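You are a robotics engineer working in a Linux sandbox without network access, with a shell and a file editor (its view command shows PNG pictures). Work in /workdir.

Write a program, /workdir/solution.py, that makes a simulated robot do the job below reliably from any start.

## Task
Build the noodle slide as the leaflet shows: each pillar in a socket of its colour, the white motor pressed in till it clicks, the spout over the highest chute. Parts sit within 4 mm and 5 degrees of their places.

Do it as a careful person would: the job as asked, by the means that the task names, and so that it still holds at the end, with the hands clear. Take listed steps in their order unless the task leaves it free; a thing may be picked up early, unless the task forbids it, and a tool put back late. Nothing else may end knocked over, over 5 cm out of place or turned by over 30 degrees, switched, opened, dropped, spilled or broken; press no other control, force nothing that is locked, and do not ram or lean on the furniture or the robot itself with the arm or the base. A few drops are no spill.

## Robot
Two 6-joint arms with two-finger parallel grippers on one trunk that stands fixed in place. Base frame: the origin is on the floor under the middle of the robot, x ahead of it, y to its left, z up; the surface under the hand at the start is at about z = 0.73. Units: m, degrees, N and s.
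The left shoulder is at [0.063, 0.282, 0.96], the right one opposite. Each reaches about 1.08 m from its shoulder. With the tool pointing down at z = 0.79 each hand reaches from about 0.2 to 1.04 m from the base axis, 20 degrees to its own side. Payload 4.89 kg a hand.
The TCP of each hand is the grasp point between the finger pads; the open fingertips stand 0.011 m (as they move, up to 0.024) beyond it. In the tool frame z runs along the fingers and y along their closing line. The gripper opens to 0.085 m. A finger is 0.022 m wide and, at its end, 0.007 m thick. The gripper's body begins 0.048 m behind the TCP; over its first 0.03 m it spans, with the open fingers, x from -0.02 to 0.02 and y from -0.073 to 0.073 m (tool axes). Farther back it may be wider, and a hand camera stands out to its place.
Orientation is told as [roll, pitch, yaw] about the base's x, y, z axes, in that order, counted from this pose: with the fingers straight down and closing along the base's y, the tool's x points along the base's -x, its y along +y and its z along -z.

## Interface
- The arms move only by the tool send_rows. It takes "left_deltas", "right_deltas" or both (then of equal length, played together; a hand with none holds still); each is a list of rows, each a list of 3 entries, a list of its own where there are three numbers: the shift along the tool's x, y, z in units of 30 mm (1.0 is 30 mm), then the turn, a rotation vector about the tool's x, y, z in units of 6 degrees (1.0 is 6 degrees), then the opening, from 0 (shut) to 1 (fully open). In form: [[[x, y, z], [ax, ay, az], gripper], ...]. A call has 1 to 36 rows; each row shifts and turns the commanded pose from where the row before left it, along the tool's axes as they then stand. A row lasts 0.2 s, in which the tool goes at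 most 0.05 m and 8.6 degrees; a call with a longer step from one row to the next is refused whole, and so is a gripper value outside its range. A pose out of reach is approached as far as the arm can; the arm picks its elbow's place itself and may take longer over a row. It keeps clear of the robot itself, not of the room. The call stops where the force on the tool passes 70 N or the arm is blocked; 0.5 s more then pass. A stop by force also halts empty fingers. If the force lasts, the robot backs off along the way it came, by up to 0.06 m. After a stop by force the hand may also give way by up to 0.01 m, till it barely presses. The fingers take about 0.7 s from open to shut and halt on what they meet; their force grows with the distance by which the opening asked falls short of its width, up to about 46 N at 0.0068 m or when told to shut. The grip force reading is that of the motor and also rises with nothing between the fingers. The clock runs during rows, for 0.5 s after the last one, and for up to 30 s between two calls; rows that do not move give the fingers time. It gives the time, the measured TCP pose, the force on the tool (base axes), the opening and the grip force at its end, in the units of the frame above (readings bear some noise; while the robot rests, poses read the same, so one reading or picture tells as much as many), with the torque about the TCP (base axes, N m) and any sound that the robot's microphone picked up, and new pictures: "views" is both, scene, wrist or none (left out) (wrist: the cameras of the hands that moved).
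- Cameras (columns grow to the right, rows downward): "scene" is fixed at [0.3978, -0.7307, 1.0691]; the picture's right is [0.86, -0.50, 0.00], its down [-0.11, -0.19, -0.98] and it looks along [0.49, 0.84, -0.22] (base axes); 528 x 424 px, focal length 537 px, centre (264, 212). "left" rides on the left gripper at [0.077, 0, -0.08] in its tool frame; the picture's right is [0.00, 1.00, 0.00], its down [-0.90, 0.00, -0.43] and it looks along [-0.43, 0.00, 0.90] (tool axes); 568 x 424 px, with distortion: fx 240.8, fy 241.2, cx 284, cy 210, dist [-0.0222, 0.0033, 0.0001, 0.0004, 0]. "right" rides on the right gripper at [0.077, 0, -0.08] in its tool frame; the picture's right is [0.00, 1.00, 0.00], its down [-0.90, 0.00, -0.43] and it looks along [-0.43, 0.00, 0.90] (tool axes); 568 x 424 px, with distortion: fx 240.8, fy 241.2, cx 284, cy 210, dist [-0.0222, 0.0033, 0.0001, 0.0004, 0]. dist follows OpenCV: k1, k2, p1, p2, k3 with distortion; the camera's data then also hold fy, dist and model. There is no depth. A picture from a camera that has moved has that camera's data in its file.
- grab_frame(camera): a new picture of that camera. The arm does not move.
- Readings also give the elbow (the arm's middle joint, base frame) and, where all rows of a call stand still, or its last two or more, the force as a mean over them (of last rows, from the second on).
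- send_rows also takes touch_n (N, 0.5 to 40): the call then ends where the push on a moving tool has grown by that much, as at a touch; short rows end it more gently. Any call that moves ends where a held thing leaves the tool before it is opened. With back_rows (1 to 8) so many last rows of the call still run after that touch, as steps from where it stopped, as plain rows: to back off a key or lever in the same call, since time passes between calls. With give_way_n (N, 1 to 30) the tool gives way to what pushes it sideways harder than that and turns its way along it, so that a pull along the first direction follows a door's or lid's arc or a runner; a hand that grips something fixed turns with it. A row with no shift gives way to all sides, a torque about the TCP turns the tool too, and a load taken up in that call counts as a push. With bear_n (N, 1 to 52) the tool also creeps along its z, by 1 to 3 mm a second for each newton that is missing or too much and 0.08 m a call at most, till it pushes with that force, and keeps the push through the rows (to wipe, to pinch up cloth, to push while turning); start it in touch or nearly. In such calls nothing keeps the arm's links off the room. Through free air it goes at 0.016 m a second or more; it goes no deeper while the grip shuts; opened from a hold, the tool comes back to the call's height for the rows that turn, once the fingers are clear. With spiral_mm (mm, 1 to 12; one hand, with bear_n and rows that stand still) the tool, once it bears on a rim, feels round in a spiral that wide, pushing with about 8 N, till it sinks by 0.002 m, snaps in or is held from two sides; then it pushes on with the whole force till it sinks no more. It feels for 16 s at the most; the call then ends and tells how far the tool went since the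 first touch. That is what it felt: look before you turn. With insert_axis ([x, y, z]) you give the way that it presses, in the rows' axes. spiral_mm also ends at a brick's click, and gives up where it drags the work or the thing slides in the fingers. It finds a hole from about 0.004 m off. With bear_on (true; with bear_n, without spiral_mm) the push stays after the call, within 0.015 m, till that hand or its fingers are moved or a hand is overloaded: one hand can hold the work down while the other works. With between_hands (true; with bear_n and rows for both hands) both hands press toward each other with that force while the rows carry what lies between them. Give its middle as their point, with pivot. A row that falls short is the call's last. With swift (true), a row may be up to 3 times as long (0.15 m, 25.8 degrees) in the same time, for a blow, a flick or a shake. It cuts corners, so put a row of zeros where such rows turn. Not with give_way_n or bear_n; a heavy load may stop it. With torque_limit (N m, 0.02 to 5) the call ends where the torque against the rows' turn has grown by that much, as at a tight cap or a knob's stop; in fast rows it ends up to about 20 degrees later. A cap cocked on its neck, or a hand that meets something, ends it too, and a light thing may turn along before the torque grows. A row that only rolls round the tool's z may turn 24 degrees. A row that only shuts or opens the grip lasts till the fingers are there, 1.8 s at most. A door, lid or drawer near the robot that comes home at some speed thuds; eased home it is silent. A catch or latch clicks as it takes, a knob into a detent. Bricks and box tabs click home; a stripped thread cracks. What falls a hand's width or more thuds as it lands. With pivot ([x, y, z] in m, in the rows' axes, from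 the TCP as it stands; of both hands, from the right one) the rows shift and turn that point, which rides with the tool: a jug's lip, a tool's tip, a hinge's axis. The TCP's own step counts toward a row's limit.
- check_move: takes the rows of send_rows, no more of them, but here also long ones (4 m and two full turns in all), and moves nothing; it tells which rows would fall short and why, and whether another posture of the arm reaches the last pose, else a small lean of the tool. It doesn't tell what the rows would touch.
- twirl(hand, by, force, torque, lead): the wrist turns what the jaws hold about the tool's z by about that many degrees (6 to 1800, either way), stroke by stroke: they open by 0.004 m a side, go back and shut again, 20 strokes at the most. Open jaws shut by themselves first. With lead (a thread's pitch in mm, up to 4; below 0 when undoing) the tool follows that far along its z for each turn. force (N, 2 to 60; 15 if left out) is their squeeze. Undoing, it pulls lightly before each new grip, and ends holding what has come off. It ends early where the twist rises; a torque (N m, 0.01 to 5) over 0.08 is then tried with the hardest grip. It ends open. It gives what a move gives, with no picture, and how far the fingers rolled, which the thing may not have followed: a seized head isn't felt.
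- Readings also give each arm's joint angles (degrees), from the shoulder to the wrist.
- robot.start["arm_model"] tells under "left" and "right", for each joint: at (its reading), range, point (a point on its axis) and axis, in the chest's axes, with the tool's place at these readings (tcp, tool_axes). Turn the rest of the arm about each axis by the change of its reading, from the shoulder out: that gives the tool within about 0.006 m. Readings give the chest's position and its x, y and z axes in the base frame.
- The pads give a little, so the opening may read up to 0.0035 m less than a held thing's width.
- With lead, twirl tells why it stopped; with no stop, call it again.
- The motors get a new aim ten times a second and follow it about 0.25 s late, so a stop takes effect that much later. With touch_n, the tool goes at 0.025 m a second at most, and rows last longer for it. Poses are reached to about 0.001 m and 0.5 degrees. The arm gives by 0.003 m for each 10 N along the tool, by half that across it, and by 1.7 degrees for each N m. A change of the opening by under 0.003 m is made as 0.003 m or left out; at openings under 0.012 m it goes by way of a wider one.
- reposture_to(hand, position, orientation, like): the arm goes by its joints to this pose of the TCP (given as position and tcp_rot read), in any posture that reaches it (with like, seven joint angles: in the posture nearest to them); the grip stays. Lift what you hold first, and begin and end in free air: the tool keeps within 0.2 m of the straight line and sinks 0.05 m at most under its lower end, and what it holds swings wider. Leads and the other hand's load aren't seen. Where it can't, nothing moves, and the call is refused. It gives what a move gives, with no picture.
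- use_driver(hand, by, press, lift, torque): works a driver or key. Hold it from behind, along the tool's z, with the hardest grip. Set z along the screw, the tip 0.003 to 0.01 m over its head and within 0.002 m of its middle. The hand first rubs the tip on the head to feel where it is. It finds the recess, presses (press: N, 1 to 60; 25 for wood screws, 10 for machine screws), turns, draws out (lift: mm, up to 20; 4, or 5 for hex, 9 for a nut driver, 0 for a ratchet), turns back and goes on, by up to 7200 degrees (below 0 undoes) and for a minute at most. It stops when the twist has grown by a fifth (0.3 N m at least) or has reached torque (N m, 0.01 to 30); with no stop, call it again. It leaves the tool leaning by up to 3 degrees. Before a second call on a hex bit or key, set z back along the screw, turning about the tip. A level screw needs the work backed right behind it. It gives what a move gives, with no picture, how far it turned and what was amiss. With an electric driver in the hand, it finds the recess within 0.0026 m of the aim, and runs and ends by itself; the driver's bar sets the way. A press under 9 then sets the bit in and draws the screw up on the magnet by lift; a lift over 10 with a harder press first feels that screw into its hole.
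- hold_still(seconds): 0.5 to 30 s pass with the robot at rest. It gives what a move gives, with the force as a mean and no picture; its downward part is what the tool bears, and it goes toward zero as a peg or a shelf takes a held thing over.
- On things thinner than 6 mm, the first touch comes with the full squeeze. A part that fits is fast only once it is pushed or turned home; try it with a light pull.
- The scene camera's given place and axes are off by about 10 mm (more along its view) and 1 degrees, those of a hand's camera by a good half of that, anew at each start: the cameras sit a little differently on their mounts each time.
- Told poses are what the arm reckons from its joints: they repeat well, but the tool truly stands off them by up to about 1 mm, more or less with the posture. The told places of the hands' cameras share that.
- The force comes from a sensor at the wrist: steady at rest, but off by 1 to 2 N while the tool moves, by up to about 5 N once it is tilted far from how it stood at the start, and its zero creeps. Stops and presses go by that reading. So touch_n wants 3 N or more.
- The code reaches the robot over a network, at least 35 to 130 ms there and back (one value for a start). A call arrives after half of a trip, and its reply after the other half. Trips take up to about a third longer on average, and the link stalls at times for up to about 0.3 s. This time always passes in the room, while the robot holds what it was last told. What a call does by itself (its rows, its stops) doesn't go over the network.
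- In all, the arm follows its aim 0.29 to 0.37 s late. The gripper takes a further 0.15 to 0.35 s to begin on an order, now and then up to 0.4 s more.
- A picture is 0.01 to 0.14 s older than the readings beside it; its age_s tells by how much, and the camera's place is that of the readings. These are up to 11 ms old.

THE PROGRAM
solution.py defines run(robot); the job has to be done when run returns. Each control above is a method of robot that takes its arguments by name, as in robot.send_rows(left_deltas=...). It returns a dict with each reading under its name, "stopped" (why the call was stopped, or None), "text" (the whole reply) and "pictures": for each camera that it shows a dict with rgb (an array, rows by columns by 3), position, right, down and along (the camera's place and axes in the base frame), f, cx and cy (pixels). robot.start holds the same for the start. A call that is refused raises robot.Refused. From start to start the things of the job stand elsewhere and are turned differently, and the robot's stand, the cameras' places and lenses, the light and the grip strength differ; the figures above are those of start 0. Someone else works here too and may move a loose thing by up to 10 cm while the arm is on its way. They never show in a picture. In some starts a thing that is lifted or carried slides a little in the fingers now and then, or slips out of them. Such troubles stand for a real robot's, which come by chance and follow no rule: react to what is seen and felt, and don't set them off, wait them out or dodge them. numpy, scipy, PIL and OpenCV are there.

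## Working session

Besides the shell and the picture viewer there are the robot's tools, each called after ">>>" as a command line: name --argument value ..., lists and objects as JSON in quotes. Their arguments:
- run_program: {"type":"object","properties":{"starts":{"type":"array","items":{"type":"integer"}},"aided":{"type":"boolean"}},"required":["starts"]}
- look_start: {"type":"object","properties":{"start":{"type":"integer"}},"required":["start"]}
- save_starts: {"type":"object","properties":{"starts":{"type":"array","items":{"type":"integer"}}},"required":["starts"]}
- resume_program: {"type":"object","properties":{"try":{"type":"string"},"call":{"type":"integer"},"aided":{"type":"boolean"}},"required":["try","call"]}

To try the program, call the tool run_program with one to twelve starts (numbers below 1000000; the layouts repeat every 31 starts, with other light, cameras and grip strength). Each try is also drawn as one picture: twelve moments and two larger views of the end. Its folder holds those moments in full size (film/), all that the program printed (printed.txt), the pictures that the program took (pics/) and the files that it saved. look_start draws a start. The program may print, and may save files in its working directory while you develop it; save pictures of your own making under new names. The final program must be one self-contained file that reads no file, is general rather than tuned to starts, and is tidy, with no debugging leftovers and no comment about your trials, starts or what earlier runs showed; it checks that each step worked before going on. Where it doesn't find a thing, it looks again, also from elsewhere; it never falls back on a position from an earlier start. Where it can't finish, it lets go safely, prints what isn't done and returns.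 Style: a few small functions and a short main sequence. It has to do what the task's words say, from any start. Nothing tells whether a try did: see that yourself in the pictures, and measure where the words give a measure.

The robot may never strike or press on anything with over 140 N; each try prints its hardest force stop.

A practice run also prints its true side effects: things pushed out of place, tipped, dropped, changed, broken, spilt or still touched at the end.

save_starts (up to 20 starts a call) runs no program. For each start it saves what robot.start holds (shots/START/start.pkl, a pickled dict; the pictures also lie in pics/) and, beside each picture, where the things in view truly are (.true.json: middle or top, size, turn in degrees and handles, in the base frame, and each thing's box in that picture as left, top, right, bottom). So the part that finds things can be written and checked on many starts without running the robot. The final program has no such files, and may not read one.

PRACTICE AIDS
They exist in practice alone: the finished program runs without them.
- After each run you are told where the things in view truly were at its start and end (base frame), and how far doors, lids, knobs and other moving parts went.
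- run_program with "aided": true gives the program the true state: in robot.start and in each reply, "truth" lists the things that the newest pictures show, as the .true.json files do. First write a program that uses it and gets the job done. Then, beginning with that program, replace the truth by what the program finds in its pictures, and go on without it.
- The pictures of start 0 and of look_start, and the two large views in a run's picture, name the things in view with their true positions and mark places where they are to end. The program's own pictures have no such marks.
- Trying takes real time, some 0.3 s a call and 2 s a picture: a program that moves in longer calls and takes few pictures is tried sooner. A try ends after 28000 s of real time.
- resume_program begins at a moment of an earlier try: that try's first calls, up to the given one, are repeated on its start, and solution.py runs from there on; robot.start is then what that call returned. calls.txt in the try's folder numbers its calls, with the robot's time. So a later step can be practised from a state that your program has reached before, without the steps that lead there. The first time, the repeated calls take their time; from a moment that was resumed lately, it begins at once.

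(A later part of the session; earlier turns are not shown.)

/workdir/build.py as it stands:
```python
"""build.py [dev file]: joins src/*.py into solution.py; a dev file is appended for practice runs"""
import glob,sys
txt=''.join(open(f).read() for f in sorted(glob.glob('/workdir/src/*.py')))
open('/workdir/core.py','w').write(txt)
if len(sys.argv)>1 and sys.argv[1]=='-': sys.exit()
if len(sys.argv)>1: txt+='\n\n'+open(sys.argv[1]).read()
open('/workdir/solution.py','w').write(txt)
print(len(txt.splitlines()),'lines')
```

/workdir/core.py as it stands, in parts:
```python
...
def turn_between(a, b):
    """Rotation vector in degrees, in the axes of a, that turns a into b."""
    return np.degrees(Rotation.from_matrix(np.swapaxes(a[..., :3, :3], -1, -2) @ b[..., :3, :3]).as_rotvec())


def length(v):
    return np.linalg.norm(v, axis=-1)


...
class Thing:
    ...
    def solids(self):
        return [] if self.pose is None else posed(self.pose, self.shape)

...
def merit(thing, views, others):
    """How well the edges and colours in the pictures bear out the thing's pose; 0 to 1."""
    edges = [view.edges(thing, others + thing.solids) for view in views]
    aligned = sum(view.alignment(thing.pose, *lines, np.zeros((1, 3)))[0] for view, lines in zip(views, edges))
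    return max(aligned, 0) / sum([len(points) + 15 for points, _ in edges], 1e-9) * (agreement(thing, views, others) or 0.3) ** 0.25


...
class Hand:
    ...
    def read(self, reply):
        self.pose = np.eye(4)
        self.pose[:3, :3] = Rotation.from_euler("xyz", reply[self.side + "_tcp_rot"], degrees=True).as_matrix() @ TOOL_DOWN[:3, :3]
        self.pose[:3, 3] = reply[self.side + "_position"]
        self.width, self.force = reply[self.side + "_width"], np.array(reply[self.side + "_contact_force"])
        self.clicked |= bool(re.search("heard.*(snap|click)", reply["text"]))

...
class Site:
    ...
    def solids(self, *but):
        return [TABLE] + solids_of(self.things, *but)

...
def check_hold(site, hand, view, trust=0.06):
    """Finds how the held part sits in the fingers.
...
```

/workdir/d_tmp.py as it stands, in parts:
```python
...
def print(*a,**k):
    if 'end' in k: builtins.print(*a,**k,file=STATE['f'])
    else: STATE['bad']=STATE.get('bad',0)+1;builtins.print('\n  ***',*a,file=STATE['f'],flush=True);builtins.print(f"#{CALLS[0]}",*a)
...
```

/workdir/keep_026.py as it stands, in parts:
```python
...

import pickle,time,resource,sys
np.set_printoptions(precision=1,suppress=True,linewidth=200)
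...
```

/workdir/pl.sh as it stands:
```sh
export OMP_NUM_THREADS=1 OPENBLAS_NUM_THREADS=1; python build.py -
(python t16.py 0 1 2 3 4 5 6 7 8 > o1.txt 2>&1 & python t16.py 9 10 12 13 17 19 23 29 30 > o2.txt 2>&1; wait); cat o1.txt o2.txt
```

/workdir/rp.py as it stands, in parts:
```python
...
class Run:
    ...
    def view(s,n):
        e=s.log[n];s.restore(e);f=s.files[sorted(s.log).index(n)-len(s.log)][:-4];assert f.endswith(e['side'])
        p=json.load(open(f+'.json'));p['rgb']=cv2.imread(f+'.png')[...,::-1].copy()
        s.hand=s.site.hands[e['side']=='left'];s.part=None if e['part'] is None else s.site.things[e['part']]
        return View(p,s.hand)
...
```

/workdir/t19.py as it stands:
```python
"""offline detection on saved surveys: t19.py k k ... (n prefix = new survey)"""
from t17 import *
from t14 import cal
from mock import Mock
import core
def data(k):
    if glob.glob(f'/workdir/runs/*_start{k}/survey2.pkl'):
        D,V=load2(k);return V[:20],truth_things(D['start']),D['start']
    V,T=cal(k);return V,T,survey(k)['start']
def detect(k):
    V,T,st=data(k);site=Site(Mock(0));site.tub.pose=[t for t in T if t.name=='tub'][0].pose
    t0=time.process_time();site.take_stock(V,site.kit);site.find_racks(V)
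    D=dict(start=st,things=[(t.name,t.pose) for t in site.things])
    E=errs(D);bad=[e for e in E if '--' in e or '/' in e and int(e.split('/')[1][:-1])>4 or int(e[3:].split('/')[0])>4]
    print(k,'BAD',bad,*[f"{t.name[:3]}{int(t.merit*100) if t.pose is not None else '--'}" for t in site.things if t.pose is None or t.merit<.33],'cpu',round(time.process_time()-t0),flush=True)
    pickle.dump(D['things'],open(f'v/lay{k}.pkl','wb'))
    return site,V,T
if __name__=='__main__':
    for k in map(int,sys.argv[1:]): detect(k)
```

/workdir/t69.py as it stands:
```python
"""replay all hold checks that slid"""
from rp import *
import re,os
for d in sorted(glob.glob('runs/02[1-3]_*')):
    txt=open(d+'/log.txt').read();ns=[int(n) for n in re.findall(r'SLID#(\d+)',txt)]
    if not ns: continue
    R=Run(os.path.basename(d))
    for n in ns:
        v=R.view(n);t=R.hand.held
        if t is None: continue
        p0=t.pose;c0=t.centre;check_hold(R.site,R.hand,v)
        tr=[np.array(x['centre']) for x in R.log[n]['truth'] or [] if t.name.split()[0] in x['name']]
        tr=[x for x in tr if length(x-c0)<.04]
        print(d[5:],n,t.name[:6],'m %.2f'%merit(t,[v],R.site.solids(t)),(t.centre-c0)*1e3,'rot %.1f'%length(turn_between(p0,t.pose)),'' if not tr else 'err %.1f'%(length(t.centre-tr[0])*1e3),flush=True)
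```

```bash
cd /workdir && timeout 550 python t69.py
```

```text
021_start45 71 motor m 0.53 [ 0.08  0.01 -5.53] rot 0.2 
021_start45 103 red pi m 0.48 [-0.93 -0.61  0.68] rot 0.7 err 1.3
021_start45 295 blue p m 0.65 [ -0.11  -0.21 -18.7 ] rot 0.4 err 1.6
021_start57 169 chute m 0.36 [ 0.38 -0.23 -3.01] rot 0.4 err 1.6
021_start57 444 riser m 0.47 [ 0.55 -0.11 -1.04] rot 2.2 err 2.3
021_start57 486 spout m 0.56 [-0.66 -1.35 -0.78] rot 2.4 
021_start59 250 chute m 0.49 [-0.02  1.74 -9.01] rot 6.3 err 0.9
021_start59 318 chute m 0.50 [-0.44 -0.08 -5.29] rot 1.8 err 1.2
021_start59 427 riser m 0.49 [ 0.02 -0.59 -0.03] rot 0.3 err 1.6
021_start74 147 red pi m 0.52 [0.34 1.99 0.64] rot 2.6 err 1.6
021_start74 265 white  m 0.66 [ -0.49   0.8  -19.24] rot 0.7 err 0.6
021_start74 327 blue p m 0.67 [ -0.13   0.28 -27.64] rot 0.1 err 0.7
021_start74 329 blue p m 0.06 [-0.04  0.47 -0.5 ] rot 0.6 err 23.7
021_start74 331 blue p m 0.10 [ 0.7   0.64 -0.27] rot 0.5 err 23.2
021_start74 334 blue p m 0.58 [ 1.25 -1.99 11.96] rot 9.7 err 0.8
021_start74 480 spout m 0.44 [ 0.31 -0.38 -1.22] rot 3.4 
021_start92 659 spout m 0.47 [-0.05 -0.62  1.87] rot 2.1 
022_start105 199 yellow m 0.55 [ 0.16  0.54 -9.8 ] rot 0.5 err 0.8
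022_start63 77 motor m 0.52 [ 0.06  0.34 -4.62] rot 1.6 
022_start63 248 white  m 0.64 [ -0.32   0.01 -17.22] rot 0.3 err 1.8
022_start63 273 chute m 0.43 [-0.33  0.01 -4.54] rot 1.3 err 0.8
022_start63 361 riser m 0.60 [ -0.04  -0.1  -26.92] rot 0.5 err 1.4
022_start65 453 riser m 0.44 [-0.32 -0.33  0.68] rot 2.7 err 2.1
022_start70 486 spout m 0.28 [ 0.4   0.75 -0.17] rot 1.0 
022_start70 488 spout m 0.27 [ 0.07 -0.17  0.2 ] rot 0.7 
022_start71 71 motor m 0.67 [  0.11  -0.07 -13.78] rot 0.2 
022_start71 192 yellow m 0.63 [  0.2    0.1  -11.46] rot 0.4 err 1.1
022_start71 218 chute m 0.47 [ 0.04  0.04 -3.57] rot 0.9 err 1.0
022_start73 193 yellow m 0.58 [ -0.56   0.28 -28.22] rot 0.5 err 2.1
022_start73 293 blue p m 0.61 [ -0.13  -0.44 -22.23] rot 0.3 err 1.7
023_start136 151 red pi m 0.48 [-0.3  -0.29  0.14] rot 0.4 err 1.7
023_start136 330 chute m 0.42 [-0.12  0.01 -3.32] rot 0.6 err 0.4
023_start72 369 chute m 0.50 [ 0.12 -0.84 -3.28] rot 2.0 err 0.5
023_start72 432 riser m 0.59 [ 0.17  1.1  -3.5 ] rot 2.0 err 1.5
023_start75 394 chute m 0.40 [-0.12 -1.55 -4.04] rot 2.2 err 0.7
023_start75 440 riser m 0.49 [-0.06  0.72 -1.49] rot 3.0 err 2.4
023_start85 148 red pi m 0.53 [ 0.1  -0.57  0.64] rot 1.7 err 0.8
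023_start85 504 spout m 0.36 [-0.2   0.04  0.03] rot 0.3 
023_start85 507 spout m 0.27 [-0.42 -0.71  0.7 ] rot 0.8 
023_start85 530 spout m 0.45 [ 2.61 -1.9  -0.54] rot 3.3 
023_start85 575 dish m 0.69 [-0.55 -0.46  0.47] rot 0.1 
023_start85 589 dish m 0.62 [-2.9  -2.28  0.66] rot 0.7 
023_start85 592 dish m 0.64 [-0.64 -0.47  0.16] rot 0.2 
023_start85 604 dish m 0.66 [ 2.93 -2.83  5.12] rot 1.6 
023_start96 149 chute m 0.43 [ 0.69  0.01 -6.42] rot 2.0 err 1.6
023_start96 352 chute m 0.54 [-0.11 -0.75 -3.68] rot 1.4 err 0.8
```

```bash
cd /workdir && cat > t75.py <<'E'
from rp import *
R=Run('026_start164')
loc=None
for n in (608,610):
    v=R.view(n);t=R.hand.held
    if loc is not None: t.local=loc
    p0=t.pose;c0=t.centre;check_hold(R.site,R.hand,v);loc=t.local
    tr=[np.array(x['centre']) for x in R.log[n]['truth'] or [] if 'riser' in x['name']]
    print(n,'m %.2f'%merit(t,[v],R.site.solids(t)),(t.centre-c0)*1e3,'rot %.1f'%length(turn_between(p0,t.pose)),[(t.centre-x)*1e3 for x in tr])
E
python t75.py; cat t16.py; timeout 560 bash pl.sh
```

```text
608 m 0.42 [-0.09  0.16  0.19] rot 0.1 [array([   4.27, -119.73,   48.42]), array([1.27, 0.27, 0.42])]
610 m 0.40 [0.02 0.02 0.1 ] rot 0.0 [array([137.7 , 170.08,  80.6 ]), array([-0.3 ,  0.08,  0.6 ])]
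from mock import *
from t19 import data,glob,truth_things,survey
def layout(k):
    L=pickle.load(open(f'v/lay{k}.pkl','rb'));f=glob.glob(f'/workdir/runs/*_start{k}/survey2.pkl')
    TT=truth_things(pickle.load(open(f[-1],'rb'))['start'] if f else survey(k)['start'])
    return setup(k,[(t.name,t.pose) for t in TT]+[(n,p) for n,p in L if n not in {t.name for t in TT}])
if __name__=='__main__':
  for k in map(int,sys.argv[1:]):
    t0=time.time();o=dry(layout(k),True);print(k,*[x for x in o if 'FAIL' in x or 'WALL' in x or '>' in x or 'NOWAY' in x or '/6' in x or '(' in x],round(time.time()-t0),flush=True)
  W=np.array(WAY);print('rows',W[:,0].mean(),'mean h',np.average(W[:,1],weights=W[:,0]),'max h',W[:,2].mean(),'min edge',np.percentile(W[:,3],[0,5,25]),'share near edge',np.average(W[:,4],weights=W[:,0]))
0 spo:r40/50>riser>l0/0 37
1 33
2 spo:r40/50>riser>l0/0 40
3 spo:r40/50>black p>r15/15 37
4 ris:r60/60 28
5 spo:r40/50>riser>l15/15(11s) 40
6 spo:r8/8>table>r50/40>black p>r30/30(26s) 61
7 spo:r40/50>black p>r30/30(13s) 49
8 32
rows 25.44943820224719 mean h 0.19424566471825633 max h 0.2374032895997039 min edge [0.01 0.02 0.09] share near edge 0.009050772626931568
9 27
10 spo:r0/90>black p>r30/30(11s) 40
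12 red:{blur7/7>pillar >r38/38(17s) ris:l65/65 spo:{blar15/15>pillar >r40/40>table>l40/50>riser>l15/15(22s) 70
13 spo:l40/50>riser>l0/0(11s) 39
17 spo:r40/50>riser>l0/0(12s) 45
19 spo:r40/40>table>l40/50>riser>l0/0(34s) 67
23 spo:r50/40>black p>l45/45 45
29 spo:r50/40>black p>r30/30 38
30 red:{blar7/7>table>{blur7/7>table>{blur7/7>table>{whir0/0>table>{whir0/0>table>{risr0/0>pillar >~r47/47>pillar >r15/15(78s) ris:l60/60 spo:l40/50>riser>l45/45 111
rows 25.678947368421053 mean h 0.1941619934998431 max h 0.23602051843278984 min edge [0.01 0.02 0.1 ] share near edge 0.020086083213773313
```

```bash
cd /workdir && export OMP_NUM_THREADS=1 OPENBLAS_NUM_THREADS=1; python - <<'E'
s=open('keep_026.py').read();open('core.py','w').write(s[:s.index('import pickle,time')])
E
(timeout 500 python t16.py 4 6 12 > o1.txt 2>&1 & timeout 500 python t16.py 19 30 > o2.txt 2>&1; wait); cat o1.txt o2.txt; python build.py -; ls v/lay*.pkl | tr '\n' ' '
```

```text
4 ris:r60/60 31
6 spo:r8/8>table>r50/40>black p>r30/30(30s) 67
12 red:{blur7/7>pillar >r38/38(21s) ris:l65/65 spo:{blar15/15>pillar >r40/40>table>l40/50>riser>l15/15(25s) 85
rows 25.936507936507937 mean h 0.19451796374651834 max h 0.23700710254937923 min edge [0.02 0.02 0.1 ] share near edge 0.009791921664626682
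19 spo:r40/40>table>l40/50>riser>l0/0(31s) 68
30 red:{blar7/7>table>{blur7/7>table>{blur7/7>table>{whir0/0>table>{whir0/0>table>{risr0/0>pillar >~r47/47>pillar >r15/15(75s) ris:l60/60 spo:l40/50>riser>l45/45 110
rows 24.916666666666668 mean h 0.19227123811468158 max h 0.23167562417911522 min edge [0.01 0.01 0.06] share near edge 0.030936454849498328
v/lay0.pkl v/lay1.pkl v/lay10.pkl v/lay12.pkl v/lay13.pkl v/lay17.pkl v/lay19.pkl v/lay2.pkl v/lay23.pkl v/lay29.pkl v/lay3.pkl v/lay30.pkl v/lay4.pkl v/lay5.pkl v/lay6.pkl v/lay7.pkl v/lay8.pkl v/lay9.pkl 
```

```bash
cd /workdir && python build.py d_run.py && cp solution.py keep_029.py
```

```text
1899 lines
```

>>> run_program --starts '[186,188,191,192,198,200,202,205,206,209,212,216]' --aided true

```text
start 186: the program ran to its end; ended at 1117 s after 510 calls; force stops 0; side effects: none; picture: runs/029_start186/film.png
truly, at the start (base frame, m): noodle slide tub middle [0.783, 0.184, 0.748], turned 6.0 degrees; blue-banded pillar middle [0.874, -0.065, 0.83], turned -90.0 degrees; blue-banded pillar middle [0.874, -0.245, 0.83], turned -90.0 degrees; bamboo chute middle [0.72, 0.461, 0.768], turned -91.0 degrees; white-banded pillar middle [0.798, -0.065, 0.807], turned -90.0 degrees; white-banded pillar middle [0.874, -0.185, 0.807], turned -90.0 degrees; bamboo chute middle [0.79, 0.46, 0.768], turned -91.0 degrees; yellow-banded pillar middle [0.722, -0.125, 0.783], turned -90.0 degrees; yellow-banded pillar middle [0.722, -0.245, 0.783], turned -90.0 degrees; bamboo chute middle [0.86, 0.459, 0.768], turned -91.0 degrees; red-banded pillar middle [0.99, -0.203, 0.755], turned 65.0 degrees; red-banded pillar middle [0.98, -0.268, 0.755], turned 67.0 degrees; bamboo chute middle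 [0.93, 0.459, 0.768], turned -91.0 degrees; riser pipe middle [0.798, -0.125, 0.798], turned -90.0 degrees; riser pipe middle [0.798, -0.245, 0.798], turned -90.0 degrees; noodle basket middle [0.638, 0.556, 0.75], turned 35.0 degrees
truly, at the end (base frame, m): noodle slide tub middle [0.783, 0.184, 0.748], turned 6.0 degrees; blue-banded pillar middle [0.774, 0.268, 0.837], turned -54.0 degrees; blue-banded pillar middle [0.844, 0.276, 0.837], turned -54.0 degrees; bamboo chute middle [0.791, 0.269, 0.95], turned 6.0 degrees; white-banded pillar middle [0.894, 0.225, 0.814], turned -84.0 degrees; white-banded pillar middle [0.902, 0.156, 0.814], turned -174.0 degrees; bamboo chute middle [0.896, 0.209, 0.903], turned -84.0 degrees; yellow-banded pillar middle [0.782, 0.098, 0.79], turned 37.0 degrees; yellow-banded pillar middle [0.851, 0.105, 0.79], turned -69.0 degrees; bamboo chute middle [0.835, 0.104, 0.856], turned -174.0 degrees; red-banded pillar middle [0.724, 0.218, 0.767], turned 117.0 degrees; bamboo chute middle [0.73, 0.165, 0.809], turned 96.0 degrees; riser pipe middle [0.657, 0.256, 0.931], turned -69.0 degrees; riser pipe middle [0.657, 0.256, 0.831], turned -38.0 degrees; noodle basket middle [0.719, 0.27, 0.762], turned -50.0 degrees; water spout middle [0.684, 0.259, 0.999], turned 6.0 degrees
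#510 cpu 137 real 1803 MB 242

start 188: the program ran to its end; ended at 1525 s after 646 calls; force stops 0; side effects: none; picture: runs/029_start188/film.png
truly, at the start (base frame, m): noodle slide tub middle [0.768, 0.156, 0.748], turned -89.0 degrees; blue-banded pillar middle [0.9, -0.054, 0.83], turned -91.0 degrees; blue-banded pillar middle [0.896, -0.234, 0.83], turned -91.0 degrees; bamboo chute middle [0.63, 0.482, 0.768], turned -81.0 degrees; white-banded pillar middle [0.824, -0.052, 0.807], turned -91.0 degrees; white-banded pillar middle [0.897, -0.174, 0.807], turned -91.0 degrees; bamboo chute middle [0.699, 0.494, 0.768], turned -81.0 degrees; yellow-banded pillar middle [0.747, -0.11, 0.783], turned -91.0 degrees; yellow-banded pillar middle [0.744, -0.23, 0.783], turned -91.0 degrees; bamboo chute middle [0.768, 0.505, 0.768], turned -81.0 degrees; red-banded pillar middle [0.534, -0.054, 0.755], turned 41.0 degrees; red-banded pillar middle [0.857, -0.365, 0.755], turned -130.0 degrees; bamboo chute middle [0.837, 0.516, 0.768], turned -81.0 degrees; riser pipe middle [0.823, -0.112, 0.798], turned -91.0 degrees; riser pipe middle [0.82, -0.232, 0.798], turned -91.0 degrees; noodle basket middle [0.541, 0.528, 0.75], turned -17.0 degrees
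truly, at the end (base frame, m): noodle slide tub middle [0.768, 0.156, 0.748], turned -89.0 degrees; blue-banded pillar middle [0.855, 0.088, 0.837], turned 13.0 degrees; blue-banded pillar middle [0.853, 0.158, 0.837], turned -90.0 degrees; bamboo chute middle [0.854, 0.141, 0.95], turned -88.0 degrees; white-banded pillar middle [0.801, 0.042, 0.814], turned -74.0 degrees; white-banded pillar middle [0.731, 0.04, 0.814], turned 45.0 degrees; bamboo chute middle [0.784, 0.041, 0.903], turned -178.0 degrees; yellow-banded pillar middle [0.683, 0.163, 0.79], turned -14.0 degrees; yellow-banded pillar middle [0.684, 0.093, 0.79], turned -60.0 degrees; bamboo chute middle [0.684, 0.11, 0.856], turned 91.0 degrees; red-banded pillar middle [0.806, 0.211, 0.767], turned 67.0 degrees; red-banded pillar middle [0.736, 0.21, 0.767], turned -97.0 degrees; bamboo chute middle [0.753, 0.211, 0.809], turned 1.0 degrees; riser pipe middle [0.85, 0.276, 0.831], turned -102.0 degrees; riser pipe middle [0.85, 0.276, 0.931], turned -113.0 degrees; noodle basket middle [0.86, 0.213, 0.762], turned -15.0 degrees
#306 blue pillar: the left hand did not arrive: stopped in row 27 (left hand): the held thing left the tool; the commanded pose is now the measured one
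#646 cpu 289 real 2454 MB 296

start 191: the program ran to its end; ended at 1203 s after 524 calls; force stops 0; side effects: none; picture: runs/029_start191/film.png
truly, at the start (base frame, m): noodle slide tub middle [0.767, 0.06, 0.748], turned -89.0 degrees; blue-banded pillar middle [0.865, -0.156, 0.83], turned -89.0 degrees; blue-banded pillar middle [0.868, -0.336, 0.83], turned -89.0 degrees; bamboo chute middle [0.723, 0.348, 0.768], turned -93.0 degrees; white-banded pillar middle [0.789, -0.157, 0.807], turned -89.0 degrees; white-banded pillar middle [0.867, -0.276, 0.807], turned -89.0 degrees; bamboo chute middle [0.793, 0.345, 0.768], turned -93.0 degrees; yellow-banded pillar middle [0.714, -0.218, 0.783], turned -89.0 degrees; yellow-banded pillar middle [0.716, -0.338, 0.783], turned -89.0 degrees; bamboo chute middle [0.863, 0.341, 0.768], turned -93.0 degrees; red-banded pillar middle [0.994, 0.019, 0.755], turned 72.0 degrees; red-banded pillar middle [0.994, -0.114, 0.755], turned -127.0 degrees; bamboo chute middle [0.933, 0.337, 0.768], turned -93.0 degrees; riser pipe middle [0.79, -0.217, 0.798], turned -89.0 degrees; riser pipe middle [0.792, -0.337, 0.798], turned -89.0 degrees; noodle basket middle [0.635, 0.289, 0.75], turned 166.0 degrees
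truly, at the end (base frame, m): noodle slide tub middle [0.767, 0.06, 0.748], turned -89.0 degrees; blue-banded pillar middle [0.852, 0.062, 0.837], turned -13.0 degrees; blue-banded pillar middle [0.853, -0.008, 0.837], turned 2.0 degrees; bamboo chute middle [0.852, 0.045, 0.95], turned -89.0 degrees; white-banded pillar middle [0.8, -0.054, 0.814], turned -104.0 degrees; white-banded pillar middle [0.73, -0.056, 0.814], turned 47.0 degrees; bamboo chute middle [0.783, -0.054, 0.903], turned -179.0 degrees; yellow-banded pillar middle [0.683, -0.002, 0.79], turned -58.0 degrees; yellow-banded pillar middle [0.682, 0.068, 0.79], turned 2.0 degrees; bamboo chute middle [0.683, 0.015, 0.856], turned 91.0 degrees; red-banded pillar middle [0.736, 0.114, 0.767], turned 88.0 degrees; red-banded pillar middle [0.806, 0.116, 0.767], turned -111.0 degrees; bamboo chute middle [0.753, 0.114, 0.809], turned 1.0 degrees; riser pipe middle [0.849, 0.18, 0.931], turned -103.0 degrees; riser pipe middle [0.849, 0.18, 0.831], turned -87.0 degrees; noodle basket middle [0.859, 0.117, 0.762], turned -163.0 degrees
#298 blue pillar: no free way for the arm
#524 cpu 132 real 1897 MB 230

start 192: the program ran to its end; ended at 1145 s after 508 calls; force stops 0; side effects: none; picture: runs/029_start192/film.png
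truly, at the start (base frame, m): noodle slide tub middle [0.676, 0.037, 0.748], turned -95.0 degrees; blue-banded pillar middle [0.76, -0.195, 0.83], turned -84.0 degrees; blue-banded pillar middle [0.778, -0.374, 0.83], turned -84.0 degrees; bamboo chute middle [0.609, 0.344, 0.768], turned -78.0 degrees; white-banded pillar middle [0.684, -0.202, 0.807], turned -84.0 degrees; white-banded pillar middle [0.772, -0.314, 0.807], turned -84.0 degrees; bamboo chute middle [0.677, 0.359, 0.768], turned -78.0 degrees; yellow-banded pillar middle [0.615, -0.27, 0.783], turned -84.0 degrees; yellow-banded pillar middle [0.627, -0.389, 0.783], turned -84.0 degrees; bamboo chute middle [0.746, 0.373, 0.768], turned -78.0 degrees; red-banded pillar middle [0.47, 0.058, 0.755], turned 11.0 degrees; red-banded pillar middle [0.474, -0.353, 0.755], turned -172.0 degrees; bamboo chute middle [0.814, 0.388, 0.768], turned -78.0 degrees; riser pipe middle [0.691, -0.262, 0.798], turned -84.0 degrees; riser pipe middle [0.703, -0.382, 0.798], turned -84.0 degrees; noodle basket middle [0.518, 0.268, 0.75], turned -100.0 degrees
truly, at the end (base frame, m): noodle slide tub middle [0.676, 0.037, 0.748], turned -95.0 degrees; blue-banded pillar middle [0.761, 0.03, 0.837], turned -14.0 degrees; blue-banded pillar middle [0.755, -0.04, 0.837], turned 3.0 degrees; bamboo chute middle [0.759, 0.013, 0.95], turned -94.0 degrees; white-banded pillar middle [0.697, -0.08, 0.814], turned -119.0 degrees; white-banded pillar middle [0.627, -0.074, 0.814], turned 31.0 degrees; bamboo chute middle [0.68, -0.079, 0.903], turned 175.0 degrees; yellow-banded pillar middle [0.586, -0.016, 0.79], turned -59.0 degrees; yellow-banded pillar middle [0.592, 0.054, 0.79], turned 16.0 degrees; bamboo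 chute middle [0.587, 0.001, 0.856], turned 85.0 degrees; red-banded pillar middle [0.72, 0.089, 0.767], turned 21.0 degrees; red-banded pillar middle [0.65, 0.094, 0.767], turned -131.0 degrees; bamboo chute middle [0.667, 0.093, 0.809], turned -4.0 degrees; riser pipe middle [0.77, 0.148, 0.931], turned -103.0 degrees; riser pipe middle [0.77, 0.148, 0.831], turned -104.0 degrees; noodle basket middle [0.773, 0.085, 0.762], turned -120.0 degrees
#508 cpu 151 real 1810 MB 229

start 198: the program ran to its end; ended at 1276 s after 574 calls; force stops 0; side effects: none; picture: runs/029_start198/film.png
truly, at the start (base frame, m): noodle slide tub middle [0.833, 0.133, 0.748], turned -86.0 degrees; blue-banded pillar middle [0.924, -0.115, 0.83], turned -90.0 degrees; blue-banded pillar middle [0.924, -0.295, 0.83], turned -90.0 degrees; bamboo chute middle [0.758, 0.452, 0.768], turned -95.0 degrees; white-banded pillar middle [0.848, -0.115, 0.807], turned -90.0 degrees; white-banded pillar middle [0.924, -0.235, 0.807], turned -90.0 degrees; bamboo chute middle [0.827, 0.445, 0.768], turned -95.0 degrees; yellow-banded pillar middle [0.772, -0.175, 0.783], turned -90.0 degrees; yellow-banded pillar middle [0.772, -0.295, 0.783], turned -90.0 degrees; bamboo chute middle [0.897, 0.439, 0.768], turned -95.0 degrees; red-banded pillar middle [0.993, -0.242, 0.755], turned -117.0 degrees; red-banded pillar middle [0.626, -0.215, 0.755], turned 136.0 degrees; bamboo chute middle [0.967, 0.433, 0.768], turned -95.0 degrees; riser pipe middle [0.848, -0.175, 0.798], turned -90.0 degrees; riser pipe middle [0.848, -0.295, 0.798], turned -90.0 degrees; noodle basket middle [0.62, 0.196, 0.75], turned -131.0 degrees
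truly, at the end (base frame, m): noodle slide tub middle [0.833, 0.133, 0.748], turned -86.0 degrees; blue-banded pillar middle [0.923, 0.07, 0.837], turned -131.0 degrees; blue-banded pillar middle [0.917, 0.139, 0.837], turned -55.0 degrees; bamboo chute middle [0.918, 0.123, 0.95], turned -86.0 degrees; white-banded pillar middle [0.871, 0.021, 0.814], turned -72.0 degrees; white-banded pillar middle [0.801, 0.015, 0.814], turned -132.0 degrees; bamboo chute middle [0.854, 0.019, 0.903], turned -176.0 degrees; yellow-banded pillar middle [0.752, 0.067, 0.79], turned -100.0 degrees; yellow-banded pillar middle [0.748, 0.136, 0.79], turned -26.0 degrees; bamboo chute middle [0.752, 0.083, 0.856], turned 94.0 degrees; red-banded pillar middle [0.869, 0.191, 0.767], turned 175.0 degrees; red-banded pillar middle [0.799, 0.185, 0.767], turned 173.0 degrees; bamboo chute middle [0.816, 0.187, 0.809], turned 4.0 degrees; riser pipe middle [0.909, 0.257, 0.831], turned -85.0 degrees; riser pipe middle [0.909, 0.257, 0.931], turned -101.0 degrees; noodle basket middle [0.922, 0.194, 0.762], turned -81.0 degrees
#574 cpu 169 real 1980 MB 229

start 200: the program ran to its end; ended at 1145 s after 510 calls; force stops 0; side effects: none; picture: runs/029_start200/film.png
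truly, at the start (base frame, m): noodle slide tub middle [0.746, 0.061, 0.748], turned -84.0 degrees; blue-banded pillar middle [0.889, -0.154, 0.83], turned -88.0 degrees; blue-banded pillar middle [0.896, -0.334, 0.83], turned -88.0 degrees; bamboo chute middle [0.71, 0.385, 0.768], turned -76.0 degrees; white-banded pillar middle [0.814, -0.157, 0.807], turned -88.0 degrees; white-banded pillar middle [0.894, -0.274, 0.807], turned -88.0 degrees; bamboo chute middle [0.778, 0.401, 0.768], turned -76.0 degrees; yellow-banded pillar middle [0.74, -0.22, 0.783], turned -88.0 degrees; yellow-banded pillar middle [0.744, -0.34, 0.783], turned -88.0 degrees; bamboo chute middle [0.846, 0.418, 0.768], turned -76.0 degrees; red-banded pillar middle [0.836, -0.442, 0.755], turned 160.0 degrees; red-banded pillar middle [0.993, -0.049, 0.755], turned -133.0 degrees; bamboo chute middle [0.914, 0.434, 0.768], turned -76.0 degrees; riser pipe middle [0.816, -0.217, 0.798], turned -88.0 degrees; riser pipe middle [0.82, -0.337, 0.798], turned -88.0 degrees; noodle basket middle [0.608, 0.304, 0.75], turned -8.0 degrees
truly, at the end (base frame, m): noodle slide tub middle [0.746, 0.061, 0.748], turned -84.0 degrees; blue-banded pillar middle [0.831, 0.071, 0.837], turned -6.0 degrees; blue-banded pillar middle [0.839, 0.002, 0.837], turned -135.0 degrees; bamboo chute middle [0.833, 0.055, 0.95], turned -84.0 degrees; white-banded pillar middle [0.789, -0.05, 0.814], turned -67.0 degrees; white-banded pillar middle [0.719, -0.058, 0.814], turned 54.0 degrees; bamboo chute middle [0.772, -0.052, 0.903], turned -174.0 degrees; yellow-banded pillar middle [0.668, -0.008, 0.79], turned -52.0 degrees; yellow-banded pillar middle [0.661, 0.062, 0.79], turned 9.0 degrees; bamboo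 chute middle [0.666, 0.009, 0.856], turned 96.0 degrees; red-banded pillar middle [0.78, 0.121, 0.767], turned -166.0 degrees; red-banded pillar middle [0.71, 0.113, 0.767], turned -123.0 degrees; bamboo chute middle [0.727, 0.114, 0.809], turned 6.0 degrees; riser pipe middle [0.817, 0.188, 0.931], turned -111.0 degrees; riser pipe middle [0.817, 0.188, 0.831], turned -97.0 degrees; noodle basket middle [0.832, 0.127, 0.762], turned 58.0 degrees
#510 cpu 128 real 1860 MB 229

start 202: the program ran to its end; ended at 1053 s after 473 calls; force stops 0; side effects: none; picture: runs/029_start202/film.png
truly, at the start (base frame, m): noodle slide tub middle [0.828, 0.093, 0.748], turned 2.0 degrees; blue-banded pillar middle [0.924, -0.165, 0.83], turned -90.0 degrees; blue-banded pillar middle [0.924, -0.345, 0.83], turned -90.0 degrees; bamboo chute middle [0.746, 0.373, 0.768], turned -73.0 degrees; white-banded pillar middle [0.848, -0.165, 0.807], turned -90.0 degrees; white-banded pillar middle [0.924, -0.285, 0.807], turned -90.0 degrees; bamboo chute middle [0.812, 0.394, 0.768], turned -73.0 degrees; yellow-banded pillar middle [0.772, -0.225, 0.783], turned -90.0 degrees; yellow-banded pillar middle [0.772, -0.345, 0.783], turned -90.0 degrees; bamboo chute middle [0.879, 0.415, 0.768], turned -73.0 degrees; red-banded pillar middle [0.634, -0.249, 0.755], turned 84.0 degrees; red-banded pillar middle [0.633, 0.002, 0.755], turned -133.0 degrees; bamboo chute middle [0.946, 0.436, 0.768], turned -73.0 degrees; riser pipe middle [0.848, -0.225, 0.798], turned -90.0 degrees; riser pipe middle [0.848, -0.345, 0.798], turned -90.0 degrees; noodle basket middle [0.639, 0.3, 0.75], turned 10.0 degrees
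truly, at the end (base frame, m): noodle slide tub middle [0.828, 0.093, 0.748], turned 2.0 degrees; blue-banded pillar middle [0.825, 0.178, 0.837], turned -27.0 degrees; blue-banded pillar middle [0.895, 0.18, 0.837], turned -73.0 degrees; bamboo chute middle [0.842, 0.178, 0.95], turned 2.0 degrees; white-banded pillar middle [0.945, 0.057, 0.814], turned -133.0 degrees; white-banded pillar middle [0.942, 0.127, 0.814], turned -88.0 degrees; bamboo chute middle [0.943, 0.11, 0.903], turned -88.0 degrees; yellow-banded pillar middle [0.891, 0.01, 0.79], turned -74.0 degrees; yellow-banded pillar middle [0.821, 0.007, 0.79], turned -88.0 degrees; bamboo chute middle [0.874, 0.009, 0.856], turned -178.0 degrees; red-banded pillar middle [0.774, 0.061, 0.767], turned 115.0 degrees; red-banded pillar middle [0.772, 0.131, 0.767], turned -177.0 degrees; bamboo chute middle [0.773, 0.078, 0.809], turned 92.0 degrees; riser pipe middle [0.707, 0.174, 0.931], turned -48.0 degrees; riser pipe middle [0.707, 0.174, 0.831], turned -45.0 degrees; noodle basket middle [0.771, 0.184, 0.762], turned -48.0 degrees
#473 cpu 109 real 1685 MB 229

start 205: the program ran to its end; ended at 1157 s after 520 calls; force stops 0; side effects: none; picture: runs/029_start205/film.png
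truly, at the start (base frame, m): noodle slide tub middle [0.699, 0.059, 0.748], turned -88.0 degrees; blue-banded pillar middle [0.823, -0.153, 0.83], turned -92.0 degrees; blue-banded pillar middle [0.817, -0.333, 0.83], turned -92.0 degrees; bamboo chute middle [0.652, 0.492, 0.762], turned -95.0 degrees; white-banded pillar middle [0.747, -0.151, 0.807], turned -92.0 degrees; white-banded pillar middle [0.819, -0.273, 0.807], turned -92.0 degrees; bamboo chute middle [0.701, 0.359, 0.768], turned -89.0 degrees; yellow-banded pillar middle [0.669, -0.208, 0.783], turned -92.0 degrees; yellow-banded pillar middle [0.665, -0.328, 0.783], turned -92.0 degrees; bamboo chute middle [0.771, 0.36, 0.768], turned -89.0 degrees; red-banded pillar middle [0.89, -0.299, 0.755], turned -93.0 degrees; red-banded pillar middle [0.914, -0.071, 0.755], turned 33.0 degrees; bamboo chute middle [0.879, 0.277, 0.761], turned 90.0 degrees; riser pipe middle [0.745, -0.211, 0.798], turned -92.0 degrees; riser pipe middle [0.741, -0.331, 0.798], turned -92.0 degrees; noodle basket middle [0.52, 0.363, 0.75], turned -101.0 degrees
truly, at the end (base frame, m): noodle slide tub middle [0.699, 0.059, 0.748], turned -88.0 degrees; blue-banded pillar middle [0.787, -0.008, 0.837], turned -150.0 degrees; blue-banded pillar middle [0.783, 0.063, 0.837], turned -44.0 degrees; bamboo chute middle [0.784, 0.046, 0.95], turned -87.0 degrees; white-banded pillar middle [0.733, -0.054, 0.814], turned -104.0 degrees; white-banded pillar middle [0.663, -0.057, 0.814], turned -45.0 degrees; bamboo chute middle [0.716, -0.055, 0.903], turned -178.0 degrees; yellow-banded pillar middle [0.614, 0.066, 0.79], turned 0.0 degrees; yellow-banded pillar middle [0.616, -0.004, 0.79], turned -60.0 degrees;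 bamboo chute middle [0.616, 0.013, 0.856], turned 92.0 degrees; red-banded pillar middle [0.736, 0.116, 0.767], turned 58.0 degrees; red-banded pillar middle [0.666, 0.113, 0.767], turned 49.0 degrees; bamboo chute middle [0.683, 0.114, 0.809], turned 2.0 degrees; riser pipe middle [0.778, 0.181, 0.831], turned -104.0 degrees; riser pipe middle [0.778, 0.181, 0.931], turned -104.0 degrees; noodle basket middle [0.79, 0.119, 0.762], turned -84.0 degrees
#520 cpu 154 real 1886 MB 229

start 206: the program ran to its end; ended at 1135 s after 520 calls; force stops 0; side effects: none; picture: runs/029_start206/film.png
truly, at the start (base frame, m): noodle slide tub middle [0.802, 0.022, 0.748], turned -84.0 degrees; blue-banded pillar middle [0.874, -0.215, 0.83], turned -90.0 degrees; blue-banded pillar middle [0.874, -0.395, 0.83], turned -90.0 degrees; bamboo chute middle [0.726, 0.325, 0.768], turned -90.0 degrees; white-banded pillar middle [0.798, -0.215, 0.807], turned -90.0 degrees; white-banded pillar middle [0.874, -0.335, 0.807], turned -90.0 degrees; bamboo chute middle [0.796, 0.324, 0.768], turned -90.0 degrees; yellow-banded pillar middle [0.722, -0.275, 0.783], turned -90.0 degrees; yellow-banded pillar middle [0.722, -0.395, 0.783], turned -90.0 degrees; bamboo chute middle [0.866, 0.324, 0.768], turned -90.0 degrees; red-banded pillar middle [0.993, -0.307, 0.755], turned 149.0 degrees; red-banded pillar middle [0.59, -0.123, 0.755], turned -76.0 degrees; bamboo chute middle [0.936, 0.323, 0.768], turned -90.0 degrees; riser pipe middle [0.798, -0.275, 0.798], turned -90.0 degrees; riser pipe middle [0.798, -0.395, 0.798], turned -90.0 degrees; noodle basket middle [0.619, 0.287, 0.75], turned 86.0 degrees
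truly, at the end (base frame, m): noodle slide tub middle [0.802, 0.022, 0.748], turned -84.0 degrees; blue-banded pillar middle [0.887, 0.031, 0.837], turned -69.0 degrees; blue-banded pillar middle [0.894, -0.039, 0.837], turned -130.0 degrees; bamboo chute middle [0.888, 0.015, 0.95], turned -84.0 degrees; white-banded pillar middle [0.843, -0.089, 0.814], turned -99.0 degrees; white-banded pillar middle [0.774, -0.097, 0.814], turned -39.0 degrees; bamboo chute middle [0.827, -0.091, 0.903], turned -174.0 degrees; yellow-banded pillar middle [0.723, -0.046, 0.79], turned -66.0 degrees; yellow-banded pillar middle [0.717, 0.023, 0.79], turned 20.0 degrees; bamboo chute middle [0.722, -0.03, 0.856], turned 96.0 degrees; red-banded pillar middle [0.767, 0.074, 0.767], turned 111.0 degrees; red-banded pillar middle [0.836, 0.081, 0.767], turned -55.0 degrees; bamboo chute middle [0.783, 0.076, 0.809], turned 6.0 degrees; riser pipe middle [0.874, 0.148, 0.931], turned -100.0 degrees; riser pipe middle [0.874, 0.148, 0.831], turned -84.0 degrees; noodle basket middle [0.889, 0.086, 0.762], turned 121.0 degrees
#520 cpu 131 real 1848 MB 229

start 209: the program ran to its end; ended at 1670 s after 693 calls; force stops 0; side effects: none; picture: runs/029_start209/film.png
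truly, at the start (base frame, m): noodle slide tub middle [0.84, 0.185, 0.748], turned -97.0 degrees; blue-banded pillar middle [0.924, -0.065, 0.83], turned -90.0 degrees; blue-banded pillar middle [0.924, -0.245, 0.83], turned -90.0 degrees; bamboo chute middle [0.745, 0.469, 0.768], turned -90.0 degrees; white-banded pillar middle [0.848, -0.065, 0.807], turned -90.0 degrees; white-banded pillar middle [0.924, -0.185, 0.807], turned -90.0 degrees; bamboo chute middle [0.815, 0.469, 0.768], turned -90.0 degrees; yellow-banded pillar middle [0.772, -0.125, 0.783], turned -90.0 degrees; yellow-banded pillar middle [0.772, -0.245, 0.783], turned -90.0 degrees; bamboo chute middle [0.885, 0.469, 0.768], turned -90.0 degrees; red-banded pillar middle [0.886, -0.329, 0.755], turned -88.0 degrees; red-banded pillar middle [0.708, -0.305, 0.755], turned 107.0 degrees; bamboo chute middle [0.955, 0.469, 0.768], turned -90.0 degrees; riser pipe middle [0.848, -0.125, 0.798], turned -90.0 degrees; riser pipe middle [0.848, -0.245, 0.798], turned -90.0 degrees; noodle basket middle [0.726, 0.619, 0.75], turned -25.0 degrees
truly, at the end (base frame, m): noodle slide tub middle [0.84, 0.185, 0.748], turned -97.0 degrees; blue-banded pillar middle [0.916, 0.106, 0.837], turned -141.0 degrees; blue-banded pillar middle [0.924, 0.175, 0.837], turned -68.0 degrees; bamboo chute middle [0.922, 0.158, 0.95], turned -97.0 degrees; white-banded pillar middle [0.856, 0.067, 0.814], turned -81.0 degrees; white-banded pillar middle [0.787, 0.075, 0.814], turned -140.0 degrees; bamboo chute middle [0.84, 0.069, 0.903], turned 174.0 degrees; yellow-banded pillar middle [0.756, 0.204, 0.79], turned 24.0 degrees; yellow-banded pillar middle [0.748, 0.135, 0.79], turned -164.0 degrees; bamboo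 chute middle [0.75, 0.152, 0.856], turned 83.0 degrees; red-banded pillar middle [0.816, 0.242, 0.767], turned -64.0 degrees; red-banded pillar middle [0.886, 0.234, 0.767], turned 161.0 degrees; bamboo chute middle [0.833, 0.24, 0.809], turned -7.0 degrees; riser pipe middle [0.938, 0.292, 0.831], turned -110.0 degrees; riser pipe middle [0.937, 0.292, 0.931], turned -125.0 degrees; noodle basket middle [0.939, 0.229, 0.762], turned -78.0 degrees
#65 motor: it is not where it was
#245 yellow pillar: the right hand did not arrive: stopped in row 17 (right hand): the held thing left the tool; the commanded pose is now the measured one
#569 spout: it is not where it was
#693 cpu 252 real 2414 MB 246

start 212: the program ran to its end; ended at 1945 s after 751 calls; force stops 0; side effects: none; picture: runs/029_start212/film.png
truly, at the start (base frame, m): noodle slide tub middle [0.756, -0.038, 0.748], turned -88.0 degrees; blue-banded pillar middle [0.874, -0.265, 0.83], turned -90.0 degrees; blue-banded pillar middle [0.874, -0.445, 0.83], turned -90.0 degrees; bamboo chute middle [0.705, 0.255, 0.768], turned -93.0 degrees; white-banded pillar middle [0.798, -0.265, 0.807], turned -90.0 degrees; white-banded pillar middle [0.874, -0.385, 0.807], turned -90.0 degrees; bamboo chute middle [0.775, 0.251, 0.768], turned -93.0 degrees; yellow-banded pillar middle [0.722, -0.325, 0.783], turned -90.0 degrees; yellow-banded pillar middle [0.722, -0.445, 0.783], turned -90.0 degrees; bamboo chute middle [0.845, 0.248, 0.768], turned -93.0 degrees; red-banded pillar middle [0.974, -0.139, 0.755], turned -157.0 degrees; red-banded pillar middle [1.022, -0.288, 0.755], turned 127.0 degrees; bamboo chute middle [0.915, 0.245, 0.768], turned -93.0 degrees; riser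 pipe middle [0.798, -0.325, 0.798], turned -90.0 degrees; riser pipe middle [0.798, -0.445, 0.798], turned -90.0 degrees; noodle basket middle [0.603, 0.224, 0.75], turned -26.0 degrees
truly, at the end (base frame, m): noodle slide tub middle [0.756, -0.038, 0.748], turned -88.0 degrees; blue-banded pillar middle [0.841, -0.036, 0.837], turned -1.0 degrees; blue-banded pillar middle [0.843, -0.106, 0.837], turned 35.0 degrees; bamboo chute middle [0.841, -0.053, 0.95], turned -89.0 degrees; white-banded pillar middle [0.789, -0.152, 0.814], turned -43.0 degrees; white-banded pillar middle [0.719, -0.154, 0.814], turned -44.0 degrees; bamboo chute middle [0.772, -0.153, 0.903], turned -178.0 degrees; yellow-banded pillar middle [0.673, -0.1, 0.79], turned -51.0 degrees; yellow-banded pillar middle [0.671, -0.03, 0.79], turned 15.0 degrees; bamboo chute middle [0.672, -0.083, 0.856], turned 91.0 degrees; red-banded pillar middle [0.725, 0.016, 0.767], turned -173.0 degrees; red-banded pillar middle [0.795, 0.018, 0.767], turned 34.0 degrees; bamboo chute middle [0.742, 0.017, 0.809], turned 1.0 degrees; riser pipe middle [0.838, 0.082, 0.931], turned -24.0 degrees; riser pipe middle [0.838, 0.082, 0.831], turned -104.0 degrees; noodle basket middle [0.848, 0.019, 0.762], turned 6.0 degrees
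#279 red pillar: no grip reaches both the part and its seat
#279 red pillar: no grip reaches both the part and its seat
#685 dish: the fingers did not close on it
#751 cpu 1445 real 3982 MB 703

start 216: the program ran to its end; ended at 1590 s after 669 calls; force stops 0; side effects: none; picture: runs/029_start216/film.png
truly, at the start (base frame, m): noodle slide tub middle [0.853, -0.017, 0.748], turned -95.0 degrees; blue-banded pillar middle [0.924, -0.265, 0.83], turned -90.0 degrees; blue-banded pillar middle [0.924, -0.445, 0.83], turned -90.0 degrees; bamboo chute middle [0.748, 0.294, 0.768], turned -94.0 degrees; white-banded pillar middle [0.848, -0.265, 0.807], turned -90.0 degrees; white-banded pillar middle [0.924, -0.385, 0.807], turned -90.0 degrees; bamboo chute middle [0.818, 0.29, 0.768], turned -94.0 degrees; yellow-banded pillar middle [0.772, -0.325, 0.783], turned -90.0 degrees; yellow-banded pillar middle [0.772, -0.445, 0.783], turned -90.0 degrees; bamboo chute middle [0.888, 0.285, 0.768], turned -94.0 degrees; red-banded pillar middle [1.1, -0.163, 0.755], turned -122.0 degrees; red-banded pillar middle [1.048, -0.159, 0.755], turned -43.0 degrees; bamboo chute middle [0.958, 0.28, 0.768], turned -94.0 degrees; riser pipe middle [0.848, -0.325, 0.798], turned -90.0 degrees; riser pipe middle [0.848, -0.445, 0.798], turned -90.0 degrees; noodle basket middle [0.658, 0.294, 0.75], turned -27.0 degrees
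truly, at the end (base frame, m): noodle slide tub middle [0.853, -0.017, 0.748], turned -95.0 degrees; blue-banded pillar middle [0.932, -0.093, 0.837], turned -125.0 degrees; blue-banded pillar middle [0.938, -0.024, 0.837], turned -50.0 degrees; bamboo chute middle [0.936, -0.04, 0.95], turned -95.0 degrees; white-banded pillar middle [0.873, -0.134, 0.814], turned -92.0 degrees; white-banded pillar middle [0.803, -0.128, 0.814], turned -95.0 degrees; bamboo chute middle [0.856, -0.133, 0.903], turned 175.0 degrees; yellow-banded pillar middle [0.769, 0.0, 0.79], turned -6.0 degrees; yellow-banded pillar middle [0.763, -0.07, 0.79], turned -52.0 degrees; bamboo chute middle [0.764, -0.053, 0.856], turned 85.0 degrees; red-banded pillar middle [0.898, 0.034, 0.767], turned -89.0 degrees; red-banded pillar middle [0.828, 0.04, 0.767], turned -44.0 degrees; bamboo chute middle [0.845, 0.039, 0.809], turned -5.0 degrees; riser pipe middle [0.948, 0.094, 0.931], turned -106.0 degrees; riser pipe middle [0.948, 0.094, 0.831], turned -36.0 degrees; noodle basket middle [0.95, 0.03, 0.762], turned -12.0 degrees
#669 cpu 231 real 2468 MB 229
```

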